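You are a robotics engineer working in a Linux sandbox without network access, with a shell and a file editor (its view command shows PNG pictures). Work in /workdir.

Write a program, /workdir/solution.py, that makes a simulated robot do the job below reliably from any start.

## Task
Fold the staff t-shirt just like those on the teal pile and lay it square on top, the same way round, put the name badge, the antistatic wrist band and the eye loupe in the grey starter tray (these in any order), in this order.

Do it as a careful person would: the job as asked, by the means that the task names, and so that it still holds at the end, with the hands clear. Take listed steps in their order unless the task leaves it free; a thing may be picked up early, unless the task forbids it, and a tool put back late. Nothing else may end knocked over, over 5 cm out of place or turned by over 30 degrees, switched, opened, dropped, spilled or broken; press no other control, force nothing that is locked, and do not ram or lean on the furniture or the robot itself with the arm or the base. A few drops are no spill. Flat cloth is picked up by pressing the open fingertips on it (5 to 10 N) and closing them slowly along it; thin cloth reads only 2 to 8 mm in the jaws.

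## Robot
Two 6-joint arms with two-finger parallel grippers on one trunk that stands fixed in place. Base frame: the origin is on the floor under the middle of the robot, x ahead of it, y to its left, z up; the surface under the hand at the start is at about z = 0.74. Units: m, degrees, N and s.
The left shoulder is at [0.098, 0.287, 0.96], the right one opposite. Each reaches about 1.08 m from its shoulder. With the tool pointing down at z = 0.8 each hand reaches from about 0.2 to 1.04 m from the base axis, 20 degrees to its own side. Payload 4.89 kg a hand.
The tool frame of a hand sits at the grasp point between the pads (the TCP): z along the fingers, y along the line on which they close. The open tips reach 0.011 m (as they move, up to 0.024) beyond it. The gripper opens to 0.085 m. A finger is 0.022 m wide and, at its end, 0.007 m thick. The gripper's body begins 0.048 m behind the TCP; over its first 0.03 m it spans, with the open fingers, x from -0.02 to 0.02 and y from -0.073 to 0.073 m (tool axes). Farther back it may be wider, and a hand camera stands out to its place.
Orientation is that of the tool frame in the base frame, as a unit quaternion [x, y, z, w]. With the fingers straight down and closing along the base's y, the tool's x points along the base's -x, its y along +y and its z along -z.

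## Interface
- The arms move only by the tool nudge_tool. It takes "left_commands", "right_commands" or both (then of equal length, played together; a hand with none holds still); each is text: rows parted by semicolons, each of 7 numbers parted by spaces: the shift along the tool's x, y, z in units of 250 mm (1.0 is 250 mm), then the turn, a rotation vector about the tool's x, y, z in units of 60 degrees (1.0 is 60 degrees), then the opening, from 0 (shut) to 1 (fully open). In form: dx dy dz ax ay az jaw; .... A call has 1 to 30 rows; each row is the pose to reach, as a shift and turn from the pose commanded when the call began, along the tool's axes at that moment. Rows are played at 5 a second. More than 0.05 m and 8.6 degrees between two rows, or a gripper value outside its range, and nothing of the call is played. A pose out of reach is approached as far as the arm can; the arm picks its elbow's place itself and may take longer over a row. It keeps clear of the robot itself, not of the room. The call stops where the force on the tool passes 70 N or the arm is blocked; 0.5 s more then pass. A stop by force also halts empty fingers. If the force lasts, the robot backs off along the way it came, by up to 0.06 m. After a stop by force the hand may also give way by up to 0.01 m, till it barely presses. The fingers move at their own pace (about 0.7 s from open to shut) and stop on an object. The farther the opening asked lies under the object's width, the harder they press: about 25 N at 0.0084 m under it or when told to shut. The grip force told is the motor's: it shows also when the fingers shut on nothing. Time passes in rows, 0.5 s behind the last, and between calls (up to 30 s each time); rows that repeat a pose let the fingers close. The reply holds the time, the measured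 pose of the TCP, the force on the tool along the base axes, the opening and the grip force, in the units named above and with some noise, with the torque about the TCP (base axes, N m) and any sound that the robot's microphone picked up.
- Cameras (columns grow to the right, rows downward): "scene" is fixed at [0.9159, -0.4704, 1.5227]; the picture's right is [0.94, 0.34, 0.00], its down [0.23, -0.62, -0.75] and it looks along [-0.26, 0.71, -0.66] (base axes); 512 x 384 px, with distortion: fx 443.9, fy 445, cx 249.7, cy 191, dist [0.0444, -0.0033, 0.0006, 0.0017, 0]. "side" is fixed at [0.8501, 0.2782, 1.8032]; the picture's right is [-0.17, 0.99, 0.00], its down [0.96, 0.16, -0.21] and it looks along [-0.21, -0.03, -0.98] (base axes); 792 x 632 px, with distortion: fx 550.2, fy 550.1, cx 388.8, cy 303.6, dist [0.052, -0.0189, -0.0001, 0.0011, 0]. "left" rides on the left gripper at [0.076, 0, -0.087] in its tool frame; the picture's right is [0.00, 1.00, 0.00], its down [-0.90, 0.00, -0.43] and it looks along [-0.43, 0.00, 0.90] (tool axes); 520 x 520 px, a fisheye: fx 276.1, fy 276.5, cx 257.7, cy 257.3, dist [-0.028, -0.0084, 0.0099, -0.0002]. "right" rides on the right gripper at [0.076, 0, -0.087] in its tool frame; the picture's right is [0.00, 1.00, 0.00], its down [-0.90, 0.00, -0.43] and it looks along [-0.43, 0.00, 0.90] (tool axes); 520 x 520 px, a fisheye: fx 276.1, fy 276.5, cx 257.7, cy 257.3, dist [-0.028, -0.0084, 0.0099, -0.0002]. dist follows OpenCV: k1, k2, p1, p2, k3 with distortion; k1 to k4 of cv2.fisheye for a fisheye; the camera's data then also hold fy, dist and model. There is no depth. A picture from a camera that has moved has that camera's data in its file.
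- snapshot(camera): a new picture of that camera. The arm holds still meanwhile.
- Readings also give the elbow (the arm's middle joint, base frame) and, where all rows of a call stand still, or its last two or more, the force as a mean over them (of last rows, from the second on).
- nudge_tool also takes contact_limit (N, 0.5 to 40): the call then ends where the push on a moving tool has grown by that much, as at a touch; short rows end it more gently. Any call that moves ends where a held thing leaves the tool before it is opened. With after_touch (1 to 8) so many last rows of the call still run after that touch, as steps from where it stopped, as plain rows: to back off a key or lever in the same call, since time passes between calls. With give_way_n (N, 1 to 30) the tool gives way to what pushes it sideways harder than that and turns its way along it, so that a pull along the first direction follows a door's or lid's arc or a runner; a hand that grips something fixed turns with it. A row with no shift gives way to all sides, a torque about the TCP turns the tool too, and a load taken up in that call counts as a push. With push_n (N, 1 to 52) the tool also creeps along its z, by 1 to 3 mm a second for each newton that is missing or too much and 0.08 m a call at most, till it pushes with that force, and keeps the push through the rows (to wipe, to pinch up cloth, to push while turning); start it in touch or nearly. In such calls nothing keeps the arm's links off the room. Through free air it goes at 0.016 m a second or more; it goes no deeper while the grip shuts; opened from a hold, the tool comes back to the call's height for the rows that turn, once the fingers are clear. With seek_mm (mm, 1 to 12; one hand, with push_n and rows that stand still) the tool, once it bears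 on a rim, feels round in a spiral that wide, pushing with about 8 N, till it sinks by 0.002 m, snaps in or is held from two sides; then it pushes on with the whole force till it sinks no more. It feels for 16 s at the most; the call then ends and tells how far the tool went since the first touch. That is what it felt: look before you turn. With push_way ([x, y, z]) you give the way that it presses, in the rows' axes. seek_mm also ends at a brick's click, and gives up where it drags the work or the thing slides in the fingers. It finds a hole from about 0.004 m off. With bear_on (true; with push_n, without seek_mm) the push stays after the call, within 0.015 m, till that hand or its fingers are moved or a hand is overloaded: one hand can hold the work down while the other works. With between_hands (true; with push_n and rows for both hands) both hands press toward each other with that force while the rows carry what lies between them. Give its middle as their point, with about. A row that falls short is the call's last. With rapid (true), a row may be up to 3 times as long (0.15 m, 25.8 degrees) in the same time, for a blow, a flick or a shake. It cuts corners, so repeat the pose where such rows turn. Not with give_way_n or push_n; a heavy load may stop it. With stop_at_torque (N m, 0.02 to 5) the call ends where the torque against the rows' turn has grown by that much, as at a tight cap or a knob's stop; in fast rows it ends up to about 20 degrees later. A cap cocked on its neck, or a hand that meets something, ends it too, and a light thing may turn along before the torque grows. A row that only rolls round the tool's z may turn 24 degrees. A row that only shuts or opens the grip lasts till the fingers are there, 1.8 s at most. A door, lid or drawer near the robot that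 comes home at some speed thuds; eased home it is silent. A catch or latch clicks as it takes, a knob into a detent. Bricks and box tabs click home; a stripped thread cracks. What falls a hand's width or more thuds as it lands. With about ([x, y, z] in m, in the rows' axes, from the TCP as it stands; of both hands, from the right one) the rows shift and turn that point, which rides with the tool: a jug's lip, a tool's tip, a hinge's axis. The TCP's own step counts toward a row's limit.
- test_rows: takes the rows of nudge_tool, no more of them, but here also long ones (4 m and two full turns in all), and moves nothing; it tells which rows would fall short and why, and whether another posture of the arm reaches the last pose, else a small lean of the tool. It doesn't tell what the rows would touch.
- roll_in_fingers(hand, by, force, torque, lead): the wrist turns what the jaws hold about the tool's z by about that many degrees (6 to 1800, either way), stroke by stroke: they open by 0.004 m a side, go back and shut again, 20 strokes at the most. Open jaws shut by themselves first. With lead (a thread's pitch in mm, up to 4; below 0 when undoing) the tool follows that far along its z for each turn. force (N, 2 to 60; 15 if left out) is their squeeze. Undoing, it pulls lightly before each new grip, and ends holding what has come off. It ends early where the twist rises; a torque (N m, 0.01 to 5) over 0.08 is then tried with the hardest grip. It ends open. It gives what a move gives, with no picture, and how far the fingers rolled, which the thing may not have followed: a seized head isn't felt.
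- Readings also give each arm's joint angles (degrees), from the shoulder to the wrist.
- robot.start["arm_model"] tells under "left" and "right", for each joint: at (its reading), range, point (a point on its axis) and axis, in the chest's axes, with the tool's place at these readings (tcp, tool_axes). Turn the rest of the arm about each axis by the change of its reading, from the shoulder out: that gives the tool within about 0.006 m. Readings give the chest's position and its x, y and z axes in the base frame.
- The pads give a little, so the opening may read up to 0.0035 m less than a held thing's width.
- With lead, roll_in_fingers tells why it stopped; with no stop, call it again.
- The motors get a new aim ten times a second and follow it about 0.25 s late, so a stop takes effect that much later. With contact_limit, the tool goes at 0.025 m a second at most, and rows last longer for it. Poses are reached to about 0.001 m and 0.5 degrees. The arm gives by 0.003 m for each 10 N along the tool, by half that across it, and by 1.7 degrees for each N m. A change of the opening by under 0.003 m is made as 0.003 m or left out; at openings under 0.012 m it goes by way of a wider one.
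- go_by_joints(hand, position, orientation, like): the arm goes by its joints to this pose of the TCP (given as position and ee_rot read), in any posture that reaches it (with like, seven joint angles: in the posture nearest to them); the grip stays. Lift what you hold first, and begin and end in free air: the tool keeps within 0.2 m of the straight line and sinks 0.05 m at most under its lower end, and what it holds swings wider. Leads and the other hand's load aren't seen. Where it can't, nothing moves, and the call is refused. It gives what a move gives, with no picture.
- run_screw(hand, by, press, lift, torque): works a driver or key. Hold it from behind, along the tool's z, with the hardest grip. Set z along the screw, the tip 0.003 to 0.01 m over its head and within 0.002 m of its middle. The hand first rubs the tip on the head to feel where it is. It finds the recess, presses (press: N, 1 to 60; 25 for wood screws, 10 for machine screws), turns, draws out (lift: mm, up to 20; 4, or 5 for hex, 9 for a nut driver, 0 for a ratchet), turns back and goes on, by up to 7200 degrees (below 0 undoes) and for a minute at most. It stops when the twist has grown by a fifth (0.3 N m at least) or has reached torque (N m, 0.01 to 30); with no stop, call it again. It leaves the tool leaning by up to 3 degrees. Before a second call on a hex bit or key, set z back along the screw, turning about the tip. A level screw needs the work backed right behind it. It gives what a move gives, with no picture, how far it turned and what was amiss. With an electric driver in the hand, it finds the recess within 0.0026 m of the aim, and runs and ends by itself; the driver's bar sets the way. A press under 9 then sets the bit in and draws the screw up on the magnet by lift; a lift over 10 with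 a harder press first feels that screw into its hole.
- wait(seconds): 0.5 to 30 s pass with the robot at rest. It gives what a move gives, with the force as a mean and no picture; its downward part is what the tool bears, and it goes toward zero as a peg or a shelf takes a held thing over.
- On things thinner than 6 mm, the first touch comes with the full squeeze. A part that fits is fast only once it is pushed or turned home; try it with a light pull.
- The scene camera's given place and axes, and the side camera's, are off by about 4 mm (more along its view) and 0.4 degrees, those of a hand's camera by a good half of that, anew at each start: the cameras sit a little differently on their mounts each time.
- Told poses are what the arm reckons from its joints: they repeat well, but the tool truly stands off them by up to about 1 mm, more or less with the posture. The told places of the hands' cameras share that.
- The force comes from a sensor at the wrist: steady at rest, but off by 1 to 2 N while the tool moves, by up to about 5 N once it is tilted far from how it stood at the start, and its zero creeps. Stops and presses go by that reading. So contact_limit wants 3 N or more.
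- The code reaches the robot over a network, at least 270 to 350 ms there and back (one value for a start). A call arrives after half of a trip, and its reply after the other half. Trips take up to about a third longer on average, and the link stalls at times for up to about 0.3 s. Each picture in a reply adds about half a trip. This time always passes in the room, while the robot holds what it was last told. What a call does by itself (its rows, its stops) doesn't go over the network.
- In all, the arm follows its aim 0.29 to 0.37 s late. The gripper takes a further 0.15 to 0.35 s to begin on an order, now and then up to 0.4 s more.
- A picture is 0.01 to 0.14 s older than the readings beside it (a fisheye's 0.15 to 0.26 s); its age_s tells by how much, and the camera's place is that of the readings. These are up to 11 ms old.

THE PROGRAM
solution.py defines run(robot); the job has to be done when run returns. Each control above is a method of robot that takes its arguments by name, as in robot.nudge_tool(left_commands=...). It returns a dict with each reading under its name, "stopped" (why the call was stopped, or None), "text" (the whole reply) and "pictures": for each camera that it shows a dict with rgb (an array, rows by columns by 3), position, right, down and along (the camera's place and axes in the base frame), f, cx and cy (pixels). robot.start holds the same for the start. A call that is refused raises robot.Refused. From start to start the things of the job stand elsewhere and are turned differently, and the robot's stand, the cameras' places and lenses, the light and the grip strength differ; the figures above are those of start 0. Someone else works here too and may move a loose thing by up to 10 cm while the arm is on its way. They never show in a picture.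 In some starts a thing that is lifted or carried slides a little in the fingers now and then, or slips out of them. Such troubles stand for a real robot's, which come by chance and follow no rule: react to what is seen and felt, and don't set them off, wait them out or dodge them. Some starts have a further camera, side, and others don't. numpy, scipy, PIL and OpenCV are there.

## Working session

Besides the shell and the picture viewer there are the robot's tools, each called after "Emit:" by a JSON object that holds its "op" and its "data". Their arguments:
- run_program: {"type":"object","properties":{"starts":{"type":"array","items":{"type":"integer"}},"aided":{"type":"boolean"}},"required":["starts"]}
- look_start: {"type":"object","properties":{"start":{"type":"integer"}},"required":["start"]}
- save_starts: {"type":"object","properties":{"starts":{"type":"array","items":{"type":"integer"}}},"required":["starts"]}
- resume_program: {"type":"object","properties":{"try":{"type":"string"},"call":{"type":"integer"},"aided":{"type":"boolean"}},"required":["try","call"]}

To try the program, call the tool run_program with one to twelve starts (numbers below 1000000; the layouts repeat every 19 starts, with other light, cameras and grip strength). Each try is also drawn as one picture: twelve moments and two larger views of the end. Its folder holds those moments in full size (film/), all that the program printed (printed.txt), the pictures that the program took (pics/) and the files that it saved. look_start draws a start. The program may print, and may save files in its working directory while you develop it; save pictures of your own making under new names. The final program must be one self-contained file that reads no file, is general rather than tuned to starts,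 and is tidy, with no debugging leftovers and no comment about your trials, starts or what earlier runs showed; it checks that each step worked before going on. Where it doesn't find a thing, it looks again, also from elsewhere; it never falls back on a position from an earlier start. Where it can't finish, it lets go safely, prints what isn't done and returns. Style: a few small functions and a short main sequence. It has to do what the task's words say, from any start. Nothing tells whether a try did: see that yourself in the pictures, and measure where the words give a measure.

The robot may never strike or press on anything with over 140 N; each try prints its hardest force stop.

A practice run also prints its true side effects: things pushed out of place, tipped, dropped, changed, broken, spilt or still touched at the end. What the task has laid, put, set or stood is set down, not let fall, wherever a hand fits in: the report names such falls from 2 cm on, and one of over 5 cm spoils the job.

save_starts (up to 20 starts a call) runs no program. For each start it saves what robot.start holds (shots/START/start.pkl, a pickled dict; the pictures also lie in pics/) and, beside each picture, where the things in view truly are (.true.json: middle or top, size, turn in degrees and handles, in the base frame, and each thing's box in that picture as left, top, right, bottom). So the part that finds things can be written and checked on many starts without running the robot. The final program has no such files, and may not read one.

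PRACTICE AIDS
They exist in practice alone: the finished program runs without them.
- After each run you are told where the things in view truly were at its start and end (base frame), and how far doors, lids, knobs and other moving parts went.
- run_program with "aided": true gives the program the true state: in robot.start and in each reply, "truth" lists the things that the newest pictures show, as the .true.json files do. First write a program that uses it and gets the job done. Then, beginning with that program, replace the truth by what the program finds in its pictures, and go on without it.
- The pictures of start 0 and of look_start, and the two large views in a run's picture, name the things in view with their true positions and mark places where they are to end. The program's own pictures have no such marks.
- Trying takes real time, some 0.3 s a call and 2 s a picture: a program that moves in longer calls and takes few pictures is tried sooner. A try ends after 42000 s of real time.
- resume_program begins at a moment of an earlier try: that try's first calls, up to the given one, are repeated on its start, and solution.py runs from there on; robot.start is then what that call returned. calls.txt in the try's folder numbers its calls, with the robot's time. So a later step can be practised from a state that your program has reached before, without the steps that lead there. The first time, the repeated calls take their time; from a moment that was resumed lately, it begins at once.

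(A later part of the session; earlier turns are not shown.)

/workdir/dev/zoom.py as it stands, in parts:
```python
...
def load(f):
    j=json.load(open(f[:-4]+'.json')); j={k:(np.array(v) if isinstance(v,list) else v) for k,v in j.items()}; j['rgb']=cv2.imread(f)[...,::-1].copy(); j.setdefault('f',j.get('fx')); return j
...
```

View /tmp/m.jpg

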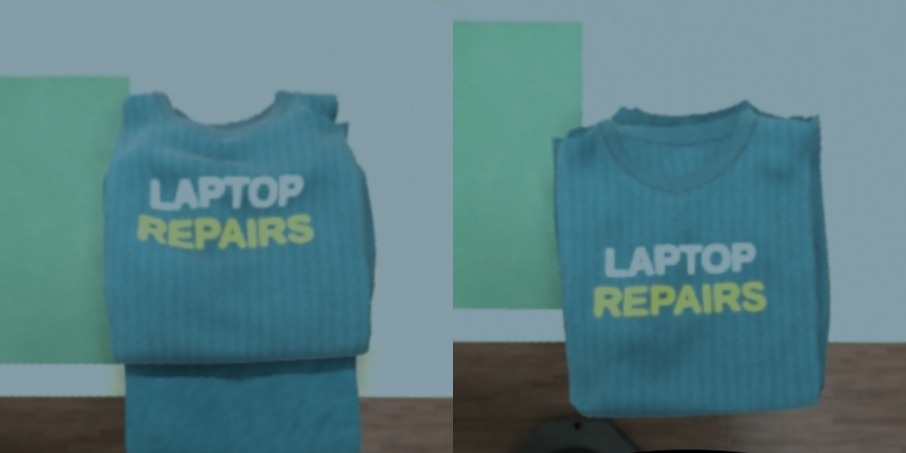

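```bash
cd /workdir; grep own runs/039_start487/trace.txt | sed 's/.*top/top/' ; python3 - <<'E'
import json,glob
for f in glob.glob('/workdir/shots/12/pics/*.true.json'):
    for t in json.load(open(f))['things']:
        if 't-shirt' in t['name']: print(t)
E
```

```text
top 0.794 corners [[0.816, -0.147, 0.746], [0.816, 0.197, 0.755], [0.546, 0.193, 0.749], [0.563, -0.149, 0.748]]
top 0.784 corners [[0.816, -0.147, 0.746], [0.816, 0.197, 0.755], [0.546, 0.193, 0.749], [0.563, -0.149, 0.749]]
top 0.781 corners [[0.81, -0.133, 0.751], [0.82, 0.176, 0.756], [0.549, 0.176, 0.75], [0.576, -0.141, 0.764]]
top 1.129 corners [[0.829, 0.109, 0.844], [0.56, 0.104, 0.856], [0.575, 0.025, 1.105], [0.806, 0.039, 1.105]]
top 1.132 corners [[0.59, -0.21, 0.86], [0.515, -0.221, 1.103], [0.506, -0.439, 1.112], [0.593, -0.479, 0.846]]
top 0.842 corners [[0.853, -0.476, 0.787], [0.84, -0.191, 0.781], [0.584, -0.206, 0.795], [0.59, -0.481, 0.796]]
top 0.822 corners [[0.868, -0.479, 0.747], [0.866, -0.209, 0.768], [0.573, -0.21, 0.795], [0.583, -0.486, 0.795]]
top 0.822 corners [[0.868, -0.479, 0.748], [0.866, -0.209, 0.768], [0.573, -0.21, 0.795], [0.583, -0.486, 0.795]]
top 0.821 corners [[0.868, -0.479, 0.748], [0.866, -0.209, 0.768], [0.573, -0.21, 0.793], [0.583, -0.486, 0.794]]
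top 0.817 corners [[0.867, -0.48, 0.748], [0.859, -0.206, 0.771], [0.585, -0.213, 0.781], [0.599, -0.491, 0.784]]
top 0.827 corners [[0.788, -0.486, 0.788], [0.761, -0.187, 0.778], [0.468, -0.216, 0.787], [0.489, -0.494, 0.789]]
top 0.826 corners [[0.788, -0.487, 0.787], [0.761, -0.188, 0.777], [0.46, -0.218, 0.792], [0.469, -0.488, 0.794]]
top 0.826 corners [[0.788, -0.487, 0.787], [0.761, -0.188, 0.777], [0.46, -0.218, 0.792], [0.469, -0.488, 0.794]]
{'name': 'teal staff t-shirt', 'centre': [0.754, -0.072, 0.784], 'corners': [[0.84, -0.172, 0.742], [0.817, 0.005, 0.801], [0.664, -0.001, 0.743], [0.692, -0.22, 0.747]], 'top_z': 0.884, 'own_corners': [[0.66, -0.081, 0.744], [0.765, -0.052, 0.742], [0.676, -0.201, 0.752], [0.685, -0.012, 0.741]], 'lies_open': 0.12, 'neck': [0.866, -0.103, 0.744], 'box': [246, 469, 399, 633]}
{'name': 'teal staff t-shirt', 'centre': [0.754, -0.072, 0.784], 'corners': [[0.84, -0.172, 0.742], [0.817, 0.005, 0.801], [0.664, -0.001, 0.743], [0.692, -0.22, 0.747]], 'top_z': 0.884, 'own_corners': [[0.66, -0.081, 0.744], [0.765, -0.052, 0.742], [0.676, -0.201, 0.752], [0.685, -0.012, 0.741]], 'lies_open': 0.12, 'neck': [0.866, -0.103, 0.744], 'box': [147, 276, 277, 388]}
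{'name': 'teal staff t-shirt', 'centre': [0.754, -0.072, 0.784], 'corners': [[0.84, -0.172, 0.742], [0.817, 0.005, 0.801], [0.664, -0.001, 0.743], [0.692, -0.22, 0.747]], 'top_z': 0.884, 'own_corners': [[0.66, -0.081, 0.744], [0.765, -0.052, 0.742], [0.676, -0.201, 0.752], [0.685, -0.012, 0.741]], 'lies_open': 0.12, 'neck': [0.866, -0.103, 0.744], 'box': [116, 255, 262, 395]}
{'name': 'teal staff t-shirt', 'centre': [0.754, -0.072, 0.784], 'corners': [[0.84, -0.172, 0.742], [0.817, 0.005, 0.801], [0.664, -0.001, 0.743], [0.692, -0.22, 0.747]], 'top_z': 0.884, 'own_corners': [[0.66, -0.081, 0.744], [0.765, -0.052, 0.742], [0.676, -0.201, 0.752], [0.685, -0.012, 0.741]], 'lies_open': 0.12, 'neck': [0.866, -0.103, 0.744], 'box': [37, 299, 116, 372]}
```

```bash
cd /workdir; cat src/e_things.py; cat src/x5.py
```

```text
# ---------------------------------------------------------------- the small things

class Thing(NamedTuple):
    width: float      # between the jaws
    height: float
    mark: tuple       # size of the part by which it is recognised
    contrast: float   # how much that part stands out at least
    slot: tuple = ()  # its place in the tray


TRAY = Thing(0.13, 0.03, (0.138, 0.198), 0.45)
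THINGS = {'name badge': Thing(0.024, 0.016, (0.024, 0.07), 0.63, (-0.029, -0.048)),
          'wrist band': Thing(0.056, 0.019, (0.056, 0.056), 0.3, (0.014, 0.012)),
          'eye loupe': Thing(0.037, 0.034, (0.024, 0.024), 0.5, (-0.016, 0.065))}
CARRY = 0.04          # how high above its place in the tray a small thing is carried


def likeness(view, name, in_tray):
    """How much each spot looks like this thing's mark."""
    red, green, blue = np.moveaxis(view.tone, -1, 0)
    if name == 'wrist band':
        return np.clip((blue / green - 1.2) / 0.5, 0, 1)
    if name == 'eye loupe':
        return np.clip((blue / red - 1.17) / 0.08, 0, 1) * np.clip(green / 0.15 - 2, 0, 1) * (blue > green)
    if in_tray:
        return 2 * np.log(ndimage.grey_closing(green, 7))
    coolness = np.where((green < 1.12 * red) & (green > 0.3), blue / red, 1)
    if name == 'name badge':
        coolness /= cv2.medianBlur(np.clip(150 * coolness, 1, 255).astype(np.uint8), 71) / 150
    return np.clip((coolness - 1.02) / 0.08, 0, 1)


def stencil(name, angle, cell):
    """Weights that compare a thing's mark, turned by an angle, with what lies around it."""
    size = np.array(THINGS.get(name, TRAY).mark)
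    half = int((np.hypot(*size) / 2 + 0.012) / cell)
    grid = np.stack(np.mgrid[-half:half + 1, -half:half + 1], -1) * cell
    out = (np.abs(Frame((0, 0), angle).local(grid)) - size / 2).max(-1)
    if size[0] == size[1]:
        out = np.linalg.norm(grid, axis=-1) - size[0] / 2
    if name == 'wrist band':
        out = np.maximum(out, -0.006 - out)
    inside, around = out <= 0, (out > 0) & (out < 0.01)
    return inside / inside.sum() - around / around.sum()


def find(picture, name, centre, reach, tray=None, in_tray=False):
    """The Frame of a thing within reach of a place, outside a tray or in it; None if it is not there."""
    thing, cell = THINGS.get(name, TRAY), 0.001 if name in THINGS else CELL
    view = View(picture, thing.height, np.subtract(centre, reach + 0.11), np.add(centre, reach + 0.11), cell)
    score = likeness(view, name, in_tray).astype(np.float32) * view.seen
    allowed = (np.abs(view.xy - centre) < reach).all(-1)
    if tray:
        out = (np.abs(tray.local(view.xy)) - np.array(TRAY.mark) / 2).max(-1)
        allowed &= out < -0.01 if in_tray else out > 0.008
    trials = []
    for angle in range(0, 180, 2) if thing.mark[0] < thing.mark[1] else [90]:
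        contrast = cv2.GaussianBlur(cv2.filter2D(score, -1, stencil(name, angle, cell)), (0, 0), 1) * allowed
        trials.append((contrast.max(), angle, *view.xy.reshape(-1, 2)[contrast.argmax()]))
    contrast, angle, *middle = max(trials)
    find.contrast, find.frame = contrast, Frame(middle, angle)  # DBG
    note(name, in_tray, contrast, np.array(middle), angle)  # DBG
    return Frame(middle, angle) if contrast > thing.contrast else None


def survey_things(arms, front):
    """The tray, and each thing that is not in it with its Frame, or None if it is not seen from anywhere."""
    for x, y, height in (0.27, 0.26, 0.3), (0.16, 0.2, 0.24), (0.36, 0.2, 0.24):
        picture = arms.look('left', (front + x, y), height)
        tray, outside = find(picture, 'tray', (front + 0.3, 0.29), 0.24), dict.fromkeys(THINGS)
        for name in THINGS if tray else ():
            outside[name] = find(picture, name, (front + 0.27, 0.29), 0.25, tray)
            if not outside[name] and find(picture, name, tray.origin, 0.11, tray, in_tray=True):
                del outside[name]
        if not outside or any(outside.values()):
            break
    return tray, outside


def holding(thing, xy, floor, yaw, tilt, lean):
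    """The pose of a hand that has a thing between its pads, with the fingertips just clear of the floor."""
    rot = tool(yaw, tilt, yaw) * Rotation.from_euler('x', lean, degrees=True)
    across, closing, along = rot.as_matrix().T
    low = 0.002 + 0.011 * abs(across[2]) + (thing.width / 2 + 0.012) * abs(closing[2])
    return above(xy, floor + thing.height / 2) + along * (low - thing.height / 2) / along[2], rot


def plan_carry(name, lying, tray, turn):
    """The least leaning pair of poses in which the left hand can take a thing and set it in the tray."""
    thing = THINGS[name]
    yaws = [lying.down - 180, lying.down] if thing.mark[0] < thing.mark[1] else [turn - 90]
    choices = [(abs(tilt) + 3 * abs(lean) + abs(yaw + 90) / 10, yaw, tilt, lean)
               for yaw in yaws for tilt in range(-54, 1, 3) for lean in range(-21, 22, 3)]
    for _, yaw, tilt, lean in sorted(choices):
        take = holding(thing, lying.origin, 0, yaw, tilt, lean)
        put = holding(thing, tray.world(thing.slot), 0.004, tray.down - 180, tilt, lean)
        if all(fits('left', p + [0, 0, lift], rot) for p, rot in (take, put) for lift in (0, 0.1)):
            return take, put
    raise Trouble(f'the {name} is out of reach')


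def approach(arms, name, lying, tray, turn):
    """Hover over a thing until it is seen to lie where the hand is about to take it; returns the two poses."""
    for _ in range(3):
        (p, rot), _ = plan_carry(name, lying, tray, turn)
        arms.go({'left': dict(at=p - rot.apply([0, 0, 0.02]) + [0, 0, 0.1], rot=rot, jaw=1)}, {'rows': 2})
        was, lying = lying, find(arms.picture('left'), name, lying.origin, 0.12, tray)
        if not lying:
            break
        if np.linalg.norm(lying.origin - was.origin) < 0.02:
            return plan_carry(name, lying, tray, turn)
    raise Trouble(f'the {name} is no longer where it was')


def set_down(arms, p, rot):
    """Carry the held thing over a pose and lower it until it touches; returns how far above the pose that was."""
    arms.go({'left': dict(at=[*arms.place('left')[:2], p[2] + CARRY], rot=arms.rot('left')), 'step': 0.02},
            {'left': dict(at=p + [0, 0, CARRY], rot=rot), 'step': 0.025}, {'rows': 2})
    arms.go({'left': dict(at=p - [0, 0, 0.004], rot=rot), 'step': 0.004}, contact_limit=3.5)
    return arms.place('left')[2] - p[2]


def put_in_tray(arms, name, lying, tray, turn):
    width = THINGS[name].width
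    take, put = approach(arms, name, lying, tray, turn)
    arms.go({'left': dict(at=take[0] + [0, 0, 0.04], rot=take[1], jaw=min(1, (width + 0.026) / 0.085)), 'rows': 4})
    if arms.go({'left': dict(at=take[0], rot=take[1]), 'step': 0.005}, contact_limit=6):
        raise Trouble(f'something is in the way of the fingers at the {name}')
    arms.go({'left': dict(jaw=(width - 0.012) / 0.085), 'rows': 4})
    if abs(arms.width('left') - width) > 0.008:
        raise Trouble(f'the {name} is not in the jaws')
    if set_down(arms, *put) > 0.02:
        set_down(arms, *take)
        raise Trouble(f'something is in the way of the {name} in the tray')
    arms.let_go('left', opening=(width + 0.012) / 0.085)


def fill_tray(arms, front):
    """Put the small things in the tray; returns the names of those that are not seen in it in the end."""
    tries = dict.fromkeys(THINGS, 0)
    while True:
        tray, outside = survey_things(arms, front)
        name = min((name for name in outside if outside[name] and tries[name] < 5), key=tries.get, default=None)
        if not name:
            return list(outside)
        try:
            put_in_tray(arms, name, outside[name], tray, (0, 0, 40, -40, 75)[tries[name]])
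        except Trouble as trouble:
            print(f'{name}: {trouble}')
            arms.let_go('left', opening=min(1, max(arms.width('left'), THINGS[name].width) / 0.085 + 0.15))
        tries[name] += 1


def run(robot):
    arms = Arms(robot)
    try:
        front = front_edge(View(arms.look('right', (0.55, -0.18), 0.5, 12), 0))
        arms.look('right', (front + 0.2, -0.3), 0.3)
        print(fill_tray(arms, front))
    except Exception as e:
        import traceback
        print('FAILED', repr(e)[:200], [f.lineno for f in traceback.extract_tb(e.__traceback__)])
```

```bash
cd /workdir; cat src/a_head.py; cat src/dbg.py; cat src/b_arm.py
```

```text
"""Fold the staff t-shirt onto its pile, then put the three small things in the starter tray."""
from typing import NamedTuple

import cv2
import numpy as np
from scipy import ndimage, stats
from scipy.spatial.transform import Rotation, Slerp
import time, pickle  # DBG

TABLE = 0.74          # height of the bench top
CELL = 0.002          # pixel size of the top views
SIDE = {'left': 1, 'right': -1}
TIP = 0.024           # how far the shut fingertips reach beyond the TCP

# Half of the flat shirt's outline: (distance from its middle line, distance below the collar's tips).
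NECK, COLLAR, SHOULDER = (0.077, 0.0), (0.090, 0.015), (0.207, 0.075)
CUFF_TOP, CUFF_LOW, ARMPIT, HEM = (0.357, 0.186), (0.281, 0.305), (0.235, 0.287), (0.235, 0.692)
SLEEVE = [COLLAR, SHOULDER, CUFF_TOP, CUFF_LOW, ARMPIT, (0.235, 0.35)]


class Trouble(Exception):
    """A step did not have the result that it should have."""


def unit(v):
    return np.asarray(v, float) / (np.linalg.norm(v) + 1e-12)


def heading(v):
    return np.degrees(np.arctan2(v[1], v[0]))


def ray(degrees):
    return np.array([np.cos(np.radians(degrees)), np.sin(np.radians(degrees))])


def wrap(degrees, period=360):
    return (degrees + period / 2) % period - period / 2


def above(xy, height):
    return np.array([xy[0], xy[1], TABLE + height])


# DBG-BEGIN
QUIET = False
T0 = time.time()
COUNT = [0]
CALLS = [0]
def log(*a):
    if not QUIET:
        print(*[np.round(x, 3).tolist() if isinstance(x, (np.ndarray, float, np.floating)) else x for x in a], flush=True)
def note(*a):
    if not QUIET:
        open('trace.txt', 'a').write('# ' + ' '.join(str(np.round(np.asarray(x, float), 3).tolist() if isinstance(x, (np.ndarray, float, np.floating)) else x) for x in a) + '\n')
def trace(arms, options):
    s = arms.state
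    line = '   t=%.1f/%.0f ' % (s['time_s'], time.time() - T0) + ' '.join('%s%s f%s w%.1f' % (h[0], np.round(s[h + '_position'], 3).tolist(), s[h + '_ft_force'], s[h + '_grip_width'] * 1000) for h in SIDE) + ' %s %s' % (options or '', (s['stopped'] or '')[:120])
    for t in s.get('truth') or []:
        if 'neck' in t:
            line += '\n        own %s neck %s open %s top %s corners %s' % (t['own_corners'], t['neck'], t['lies_open'], t['top_z'], t['corners'])
    if not QUIET:
        open('trace.txt', 'a').write(line + '\n')
def show(tag, view, mask=None, lines=(), points=()):
    im = np.clip(view.rgb - 2, 0, 255).astype(np.uint8)[..., ::-1].copy()
    im[~view.seen] //= 2
    if mask is not None:
        im[mask & ~ndimage.binary_erosion(mask)] = (0, 255, 255)
    px = lambda xy: np.rint(np.moveaxis(view.index(xy), 0, -1)[..., ::-1]).astype(np.int32)
    for line in lines:
        cv2.polylines(im, [px(np.array(line))], False, (0, 0, 255), 1)
    for p in points:
        cv2.circle(im, tuple(int(v) for v in px(np.array(p[:2]))), 3, (255, 0, 255), -1)
    COUNT[0] += 1
    cv2.imwrite('v%02d_%s.png' % (COUNT[0], tag), im[::-1, ::-1])
OUTLINE = [(0, 0.02), NECK, COLLAR, SHOULDER, CUFF_TOP, CUFF_LOW, ARMPIT, HEM]
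OUTLINE = OUTLINE + [(-u, v) for u, v in OUTLINE[::-1]]
# DBG-END


# ---------------------------------------------------------------- arms

def tool(yaw=0.0, tilt=0.0, toward=0.0):
    """Fingers down, turned by yaw (0: closing along y), then tipped by tilt toward a heading."""
    axis = np.append(ray(toward - 90), 0)
    return Rotation.from_rotvec(axis * tilt, degrees=True) * Rotation.from_euler('z', yaw, degrees=True) \
        * Rotation.from_quat([0, 1, 0, 0])


def bearing(hand, p):
    return heading([p[0] - 0.06, p[1] - 0.42 * SIDE[hand]])


def wrist(p, rot):
    return p - rot.apply([0, 0, 0.242 + TIP])


def fits(hand, p, rot):
    """Whether the arm reaches this pose and keeps within the robot's own width on the wall's side."""
    root = np.array([0.06, 0.42 * SIDE[hand], 0.96])
    z, joint = rot.apply([0, 0, 1]), wrist(p, rot) - root
    swing = heading(joint) + SIDE[hand] * np.degrees(np.arcsin(min(1, 0.134 / np.hypot(*joint[:2]))))
    ahead, across = np.append(ray(swing), 0), np.append(ray(swing + 90), 0)
    link = unit(np.cross(z, across))
    out, up = (joint - 0.1 * link) @ ahead, (joint - 0.1 * link)[2]
    span = np.hypot(out, up)
    if not 0.2 < span < 0.802:
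        return False
    elbow = 0.425 * np.cos(np.arctan2(up, out) + np.arccos((span ** 2 + 0.027) / (0.85 * span)))
    roll = np.degrees(np.arctan2(rot.apply([1, 0, 0]) @ np.cross(link, z), -rot.apply([1, 0, 0]) @ link))
    return abs(roll) < 165 and root[1] + max(out * ahead[1], elbow * ahead[1]) < 0.485


def reaching(hand, p, yaw, wish=0, toward=None):
    """The tool orientation with this yaw, leaning (outward) as nearly as wished, in which the hand gets to p, if any."""
    toward = bearing(hand, p) if toward is None else toward
    tilts = sorted(range(-30, 91, 3), key=lambda tilt: abs(tilt - wish))
    rots = (tool(yaw, tilt, toward) for tilt in tilts)
    return next((rot for rot in rots if all(fits(hand, point, rot) for point in np.atleast_2d(p))), None)


def pinching(hand, p, closing, yaw_near, wrists):
    """The (yaw, orientation) that gets to p and closes most nearly along a heading, with level tips."""
    first = yaw_near + wrap(closing - 90 - yaw_near, 180)
    choices = [(abs(change) + 1.5 * abs(tilt) + abs(flip) / 6 + 35 * (tilt > 33), first + change + flip, tilt)
               for change in range(-90, 91, 10) for flip in (-180, 0, 180)
               for tilt in range(-60, 43, 3)]    # the camera is on top for a negative tilt
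    for _, yaw, tilt in sorted(choices):
        rot = tool(yaw, tilt, yaw)
        if max(abs(yaw), abs(yaw - bearing(hand, p))) < 178 and fits(hand, p, rot) \
                and all(np.linalg.norm(wrist(p, rot) - other) > 0.21 for other in wrists):
            return yaw, rot
    raise Trouble('the cloth is out of reach')


class Arms:
    """The robot's two hands, moved along straight legs; a hand's place is that of its shut fingertips."""

    def __init__(self, robot):
        self.robot, self.state = robot, robot.start
        self.jaw = {hand: min(1.0, self.width(hand) / 0.085) for hand in SIDE}
        self.jaw = {hand: 0.0 if self.state[hand + '_grasp_force'] > 3 else self.jaw[hand] for hand in SIDE}  # DBG
        self.yaw = {hand: 0.0 for hand in SIDE}

    def place(self, hand):
        return self.state[hand + '_position'] + self.rot(hand).apply([0, 0, TIP])

    def rot(self, hand):
        return Rotation.from_quat(self.state[hand + '_ee_rot'])

    def width(self, hand):
        return self.state[hand + '_grip_width']

    def picture(self, camera):
        return self.robot.snapshot(camera=camera)['pictures'][camera]

    def play(self, paths, **options):
        """Play lists of (position, orientation, opening), one per hand; returns why it stopped, if it did."""
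        first = 0
        while first < len(next(iter(paths.values()))):
            commands = {}
            for hand, path in paths.items():
                back, tcp = self.rot(hand).inv(), self.state[hand + '_position']
                rows = [[*back.apply(p - rot.apply([0, 0, TIP]) - tcp) / 0.25,
                         *(back * rot).as_rotvec(degrees=True) / 60, jaw] for p, rot, jaw in path[first:first + 30]]
                commands[hand + '_commands'] = '; '.join(' '.join('%.5f' % v for v in row) for row in rows)
                self.jaw[hand] = rows[-1][-1]
            try:
                self.state = self.robot.nudge_tool(**commands, **options)
            except self.robot.Refused as refusal:
                raise Trouble(refusal) from None
            trace(self, options)  # DBG
            stopped = self.state['stopped']
            if stopped and 'left the tool' in stopped and all(self.jaw[hand] == 1 for hand in paths):
                first += np.argmin([np.linalg.norm(p - self.place(hand)) for p, *_ in path[first:first + 30]])
            elif stopped:
                return stopped
            elif 'out of reach' in self.state['text']:
                log(self.state['text'].split('out of reach')[1][:130])  # DBG
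                raise Trouble('an arm cannot follow its path')
            else:
                first += 30
        return None

    def go(self, *legs, **options):
        """Each leg gives per hand a dict of at, jaw, and rot or yaw, tilt and toward; and perhaps its step or rows."""
        hands = [hand for hand in SIDE if any(hand in leg for leg in legs)]
        paths = {hand: [(self.place(hand), self.rot(hand), self.jaw[hand])] for hand in hands}
        for leg in legs:
            goals, rows = {}, leg.get('rows', 1)
            for hand in hands:
                aim, (p, rot, jaw) = leg.get(hand, {}), paths[hand][-1]
                self.yaw[hand] = aim.get('yaw', self.yaw[hand])
                at = np.array(aim.get('at', p), float)
                turned = aim.get('rot', rot)
                if 'at' in aim and 'rot' not in aim:
                    turned = reaching(hand, at, self.yaw[hand], aim.get('tilt', 0), aim.get('toward'))
                if turned is None:
                    raise Trouble(f'{at.round(2)} is out of reach for the {hand} hand')
                goals[hand] = at, turned, aim.get('jaw', jaw)
                rows = max(rows, np.linalg.norm(at - p) / leg.get('step', 0.044),
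                           np.degrees((rot.inv() * turned).magnitude()) / 8)
            for hand, (at, turned, jaw) in goals.items():
                p, rot, _ = paths[hand][-1]
                between = Slerp([0, 1], Rotation.concatenate([rot, turned]))
                paths[hand] += [(p + (at - p) * t, between(t), jaw)
                                for t in np.linspace(0, 1, int(np.ceil(rows)) + 1)[1:]]
        stopped = self.play({hand: path[1:] for hand, path in paths.items()}, **options)
        if stopped and 'contact_limit' not in options:
            raise Trouble(stopped)
        return stopped

    def press(self, hands, opening):
        """Bear straight down on the cloth while the jaws close along it."""
        ways = [self.rot(hand).inv().apply([0, 0, -1]) for hand in hands]
        if ways[0] @ ways[-1] < 0.97:
            for hand in hands:
                self.press([hand], opening)
            return
        self.play({hand: [(self.place(hand), self.rot(hand), opening * share) for share in (1, 1, 2 / 3, 1 / 3, 0, 0)]
                   for hand in hands}, push_n=7, push_way=unit(sum(ways)).round(4).tolist())

    def pinch(self, opening=0.5, least=0.0015, **spots):
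        """Pinch up cloth; a spot is a place on its surface and a heading, into the cloth, along which to close."""
        over, near, wrists = {}, {}, []
        for hand, (p, closing) in spots.items():
            yaw, rot = pinching(hand, p, closing, self.yaw[hand], wrists)
            wrists.append(wrist(p, rot))
            over[hand] = dict(at=p + [0, 0, 0.07], yaw=yaw, rot=rot, jaw=opening)
            near[hand] = dict(at=p + [0, 0, 0.002], rot=rot)
        self.go(over, {**near, 'step': 0.02})
        self.press(list(spots), opening)
        log('pinch', *[round(self.width(hand) * 1000, 1) for hand in spots])  # DBG
        for hand, (p, closing) in spots.items():
            if self.width(hand) < least:
                deeper, wider = p + [*0.008 * ray(closing), 0.002], min(1, opening + 0.15)
                self.go({hand: dict(at=p + [0, 0, 0.01], rot=self.rot(hand), jaw=wider), 'rows': 3},
                        {hand: dict(at=deeper, rot=self.rot(hand)), 'rows': 2})
                self.press([hand], wider)
                log('again', round(self.width(hand) * 1000, 1))  # DBG
        self.check(*spots)

    def holds(self, hand):
        return self.jaw[hand] == 0 and self.width(hand) > 0.0006

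    def check(self, *hands):
        for hand in hands:
            if not self.holds(hand):
                raise Trouble(f'the {hand} hand holds no cloth')

    def let_go(self, *hands, opening=0.4, comb=(0, 0)):
        """Open the jaws, stroke the pinched edge flat by a level shift if asked, and draw them up and back."""
        stroke, rise = {'step': 0.015}, {}
        for hand, shift in zip(hands, np.broadcast_to(comb, (len(hands), 2))):
            rot, end = self.rot(hand), self.place(hand) + [*shift, 0]
            for leg, at in (stroke, end), (rise, end + [0, 0, 0.04] - rot.apply([0, 0, 0.06])):
                leg[hand] = dict(at=at, rot=rot) if fits(hand, at, rot) else dict(at=at)
        self.go({**{hand: dict(jaw=opening) for hand in hands}, 'rows': 3}, stroke, rise)

    def feel(self, hand, xy):
        """The height of what stands at a place."""
        self.go({hand: dict(at=above(xy, 0.11), yaw=0, jaw=0), 'rows': 4})
        self.go({hand: dict(at=above(xy, 0.005)), 'step': 0.004}, contact_limit=4)
        return self.place(hand)[2] - TABLE

    def look(self, hand, xy, height, tilt=0):
        """Take a hand over a place, and a picture from there."""
        self.go({hand: dict(at=above(xy, height), yaw=0, tilt=tilt, jaw=1), 'rows': 3}, {'rows': 2})
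        return self.picture(hand)
```

```bash
cd /workdir; cat src/c_see.py
```

```text
# ---------------------------------------------------------------- seeing

def project(picture, points):
    """Pixels of base-frame points in a hand camera's fisheye picture."""
    d = points - picture['position']
    x, y, z = d @ picture['right'], d @ picture['down'], d @ picture['along']
    r = np.hypot(x, y) + 1e-9
    t = np.arctan2(r, z)
    scale = t * np.polyval([*picture['dist'][::-1], 1], t * t) / r
    return picture['cx'] + picture['f'] * x * scale, picture['cy'] + picture['fy'] * y * scale


class View:
    """A picture laid on a level plane: rows run along x and columns along y."""

    def __init__(self, picture, height=0.004, low=(0.1, -1.0), high=(1.35, 0.62), cell=CELL):
        self.picture, self.low, self.cell = picture, np.array(low), cell
        self.xy = np.stack(np.meshgrid(*[np.arange(a, b, cell) for a, b in zip(low, high)], indexing='ij'), -1)
        u, v = project(picture, np.dstack([self.xy, np.full(self.xy.shape[:2], TABLE + height)]))
        rgb = cv2.GaussianBlur(picture['rgb'].astype(np.float32), (0, 0), 0.6)
        self.rgb = cv2.remap(rgb, u.astype(np.float32), v.astype(np.float32), cv2.INTER_LINEAR) + 2
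        du, dv = (u - picture['cx']) / picture['f'], (v - picture['cy']) / picture['fy']
        self.seen = (np.hypot(du, dv) < 1.02) & (u > 2) & (u < rgb.shape[1] - 3) & (v > 2) \
            & ((dv < 0.1) | (dv < 0.45) & (np.abs(du) < 0.3))
        self.tone = self.rgb / bench_colour(picture)

    def index(self, xy):
        return np.moveaxis((np.asarray(xy) - self.low) / self.cell, -1, 0)

    def sample(self, image, xy):
        return ndimage.map_coordinates(image.astype(np.float32), self.index(xy), order=1, mode='nearest')

    def teal(self):
        red, green, blue = np.moveaxis(self.tone, -1, 0)
        return self.seen & (blue > 1.3 * red) & (blue > 1.04 * green) & (blue < 1.6 * green) & (green > 1.12 * red)

    def patches(self, without=False):
        """All teal patches, with their print and their folds' shadows filled in."""
        mask = ndimage.binary_fill_holes(morph(self.teal() & ~np.asarray(without), cv2.MORPH_CLOSE, 2))
        return morph(mask, cv2.MORPH_OPEN, 2)

    def cloth(self, without=False):
        return largest(self.patches(without))

    def lettering(self, cloth):
        """Points of the white and of the yellow line of the print."""
        red, _, blue = np.moveaxis(self.tone, -1, 0)
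        inside = morph(cloth, cv2.MORPH_ERODE, 5)
        bright = inside & (red > 1.9 * np.median(red[cloth]))
        return self.xy[bright & (blue > 0.95 * red)], self.xy[bright & (blue < 0.75 * red)]


def bench_colour(picture):
    """The colour of the bright, unclipped, cream parts of a picture: its white balance and exposure."""
    rgb = cv2.blur(picture['rgb'], (5, 5))[::4, ::4].reshape(-1, 3).astype(float) + 2
    red, green, blue = rgb.T
    cream = (rgb.max(1) < 252) & (red > 0.85 * green) & (red < 1.22 * green) & (blue < 0.97 * green) & (green > 60)
    if cream.sum() < 50:
        return np.array([200.0, 190.0, 160.0])
    return np.median(rgb[cream & (green >= np.median(green[cream]))], axis=0)


def morph(mask, operation, radius):
    disc = cv2.getStructuringElement(cv2.MORPH_ELLIPSE, (2 * radius + 1,) * 2)
    return cv2.morphologyEx(mask.astype(np.uint8), operation, disc) > 0


def largest(mask):
    labels, count = ndimage.label(mask)
    return labels == 1 + np.argmax(np.bincount(labels.ravel())[1:]) if count else mask


def depth_inside(view, mask):
    """Signed distance to a mask's outline, positive inside."""
    return (ndimage.distance_transform_edt(mask) - ndimage.distance_transform_edt(~mask) - (mask - 0.5)) * view.cell


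class Frame:
    """Where a shirt lies: the point between its collar's tips, and the heading from there to its hem."""

    def __init__(self, origin, down):
        self.origin, self.down = np.array(origin, float), down
        self.axes = np.array([ray(down - 90), ray(down)])

    def world(self, uv):
        return self.origin + np.asarray(uv) @ self.axes

    def local(self, xy):
        return (np.asarray(xy) - self.origin) @ self.axes.T


def mirrored(corners):
    return [(-u, v) for u, v in corners[::-1]]


def match_outline(view, cloth, blind, corners, guess, shift, turn, unseen=0.008):
    """Fit a stretch of the shirt's outline to the cloth's; returns its Frame and the mean miss."""
    points, depths = [], []
    for a, b in zip(np.array(corners[:-1]), np.array(corners[1:])):
        inward = unit([a[1] - b[1], b[0] - a[0]])
        for t in np.linspace(0, 1, int(np.linalg.norm(b - a) / 0.012) + 3)[1:-1]:
            points += [a + (b - a) * t + inward * depth for depth in (-0.008, 0.008)]
            depths += [-0.008, 0.008]
    middle = np.mean(points, axis=0)
    points, depth = np.array(points) - middle, np.where(blind, np.nan, depth_inside(view, cloth))
    centre, down, step = guess.world(middle), guess.down, 0.012
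    while step > 0.0005:
        grid = np.arange(-shift, shift + 1e-6, step)
        centres = centre + np.stack(np.meshgrid(grid, grid), -1).reshape(-1, 1, 2)
        trials = []
        for angle in down + np.arange(-turn, turn + 1e-6, step * 250):
            rows, columns = np.rint(view.index(centres + Frame((0, 0), angle).world(points))).astype(int)
            found = depth[rows.clip(0, depth.shape[0] - 1), columns.clip(0, depth.shape[1] - 1)]
            miss = np.nan_to_num(np.minimum(np.abs(found - depths), 0.02), nan=unseen).mean(1)
            trials.append((miss.min(), angle, *centres[miss.argmin(), 0]))
        miss, down, *centre = min(trials)
        shift, turn, step = step, step * 250, step / 3
    return Frame(centre - Frame((0, 0), down).world(middle), down), miss


def front_edge(view):
    """The x at which the bench top begins."""
    red, green, _ = np.moveaxis(view.tone, -1, 0)
    top = view.seen & (green > 0.6) & (red < 1.15 * green) | view.teal()
    share = (top - 0.5 * view.seen)[:, np.abs(view.xy[0, :, 1]) < 0.4].sum(1)
    return view.xy[np.convolve(share, [1] * 12 + [-1] * 12, 'same').argmax(), 0, 0]


def lobe(view, cloth, allowed):
    """A spot just inside the cloth's most protruding part, and the heading across that part."""
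    bulk = depth_inside(view, cloth) > 0.7 * depth_inside(view, cloth).max()
    out = ndimage.distance_transform_edt(~bulk) * cloth * allowed
    if not out.any():
        raise Trouble('the shirt is not to be seen')
    return tip_of(view, cloth, view.xy[np.unravel_index(out.argmax(), out.shape)])


def cuff_of(view, cloth, blind):
    """The tip of a sleeve that lies open, if there is one."""
    if cloth.sum() * view.cell ** 2 < 0.1:
        return None
    guess = Frame(view.xy[cloth].mean(0), 0)
    fitted = [(*match_outline(view, cloth, blind, corners, guess, 0.42, 180, 0.02), side)
              for corners, side in ((SLEEVE, 1), (mirrored(SLEEVE), -1))]
    shirt, miss, side = min(fitted, key=lambda fit: fit[1])
    note('sleeve', miss); cuff_of.miss = miss, shirt.world(SLEEVE if side > 0 else mirrored(SLEEVE))  # DBG
    return tip_of(view, cloth, shirt.world((side * (CUFF_TOP[0] + 0.03), CUFF_TOP[1]))) if miss < 0.0085 else None


def tip_of(view, cloth, toward):
    """A spot just inside the end of the cloth that is nearest to a place, and the heading across that end."""
    points = view.xy[cloth]
    if not len(points):
        raise Trouble('the shirt is not to be seen')
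    end = points[np.linalg.norm(points - toward, axis=1).argmin()]
    inward = unit(points[np.linalg.norm(points - end, axis=1) < 0.05].mean(0) - end)
    return end + 0.018 * inward, heading(inward) + 90


def printed_patch(view):
    """The teal patch that shows the most print."""
    labels, _ = ndimage.label(view.patches())
    patches = [labels == i for i in np.nonzero(np.bincount(labels.ravel()) * view.cell ** 2 > 0.03)[0] if i]
    if not any(all(map(len, view.lettering(patch))) for patch in patches):
        raise Trouble('the pile is not to be seen')
    return max(patches, key=lambda patch: len(view.lettering(patch)[0]))


def edge(frame, points, axis, sign, span):
    """Where cloth ends along one axis of a frame (the top end if sign is 1), at both ends of a span of the other."""
    local, stations = frame.local(points), np.linspace(*span, 15)
    ends = [(s, sign * np.max(sign * local[close, axis]))
            for s in stations if (close := np.abs(local[:, 1 - axis] - s) < 0.004).any()]
    if len(ends) < 8:
        raise Trouble('an edge of the shirt is not where it should be')
    slope, offset, *_ = stats.theilslopes(*np.transpose(ends)[::-1], method='joint')
    return offset + slope * np.array(span)


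class Pile:
    """The pile's top: its height, its size and a Frame at its middle that points from collar to fold."""

    def __init__(self, picture, height):
        view = View(picture, height - 0.005)
        mask = printed_patch(view)
        white, yellow = (points.mean(0) for points in view.lettering(mask))
        centre, _, angle = cv2.minAreaRect(view.xy[mask].astype(np.float32))
        self.frame = Frame(centre, angle + 90 * round((heading(yellow - white) - angle) / 90))
        self.height, self.size = height, np.ptp(self.frame.local(view.xy[mask]), axis=0)
        self.follow(picture, centre)
        self.home = self.frame

    def follow(self, picture, guess):
        """Find the pile again near a place, by its sides and its fold."""
        view = View(picture, self.height - 0.005)
        outline = np.array([(1, -0.7), (1, 1), (-1, 1), (-1, -0.7)]) * self.size / 2
        self.frame, miss = match_outline(view, view.patches(), ~view.seen, outline, Frame(guess, self.frame.down), 0.12, 15)
        note('pile', miss)  # DBG

    def covers(self, xy, margin):
        return (np.abs(self.frame.local(xy)) < self.size / 2 + margin).all(-1)
```

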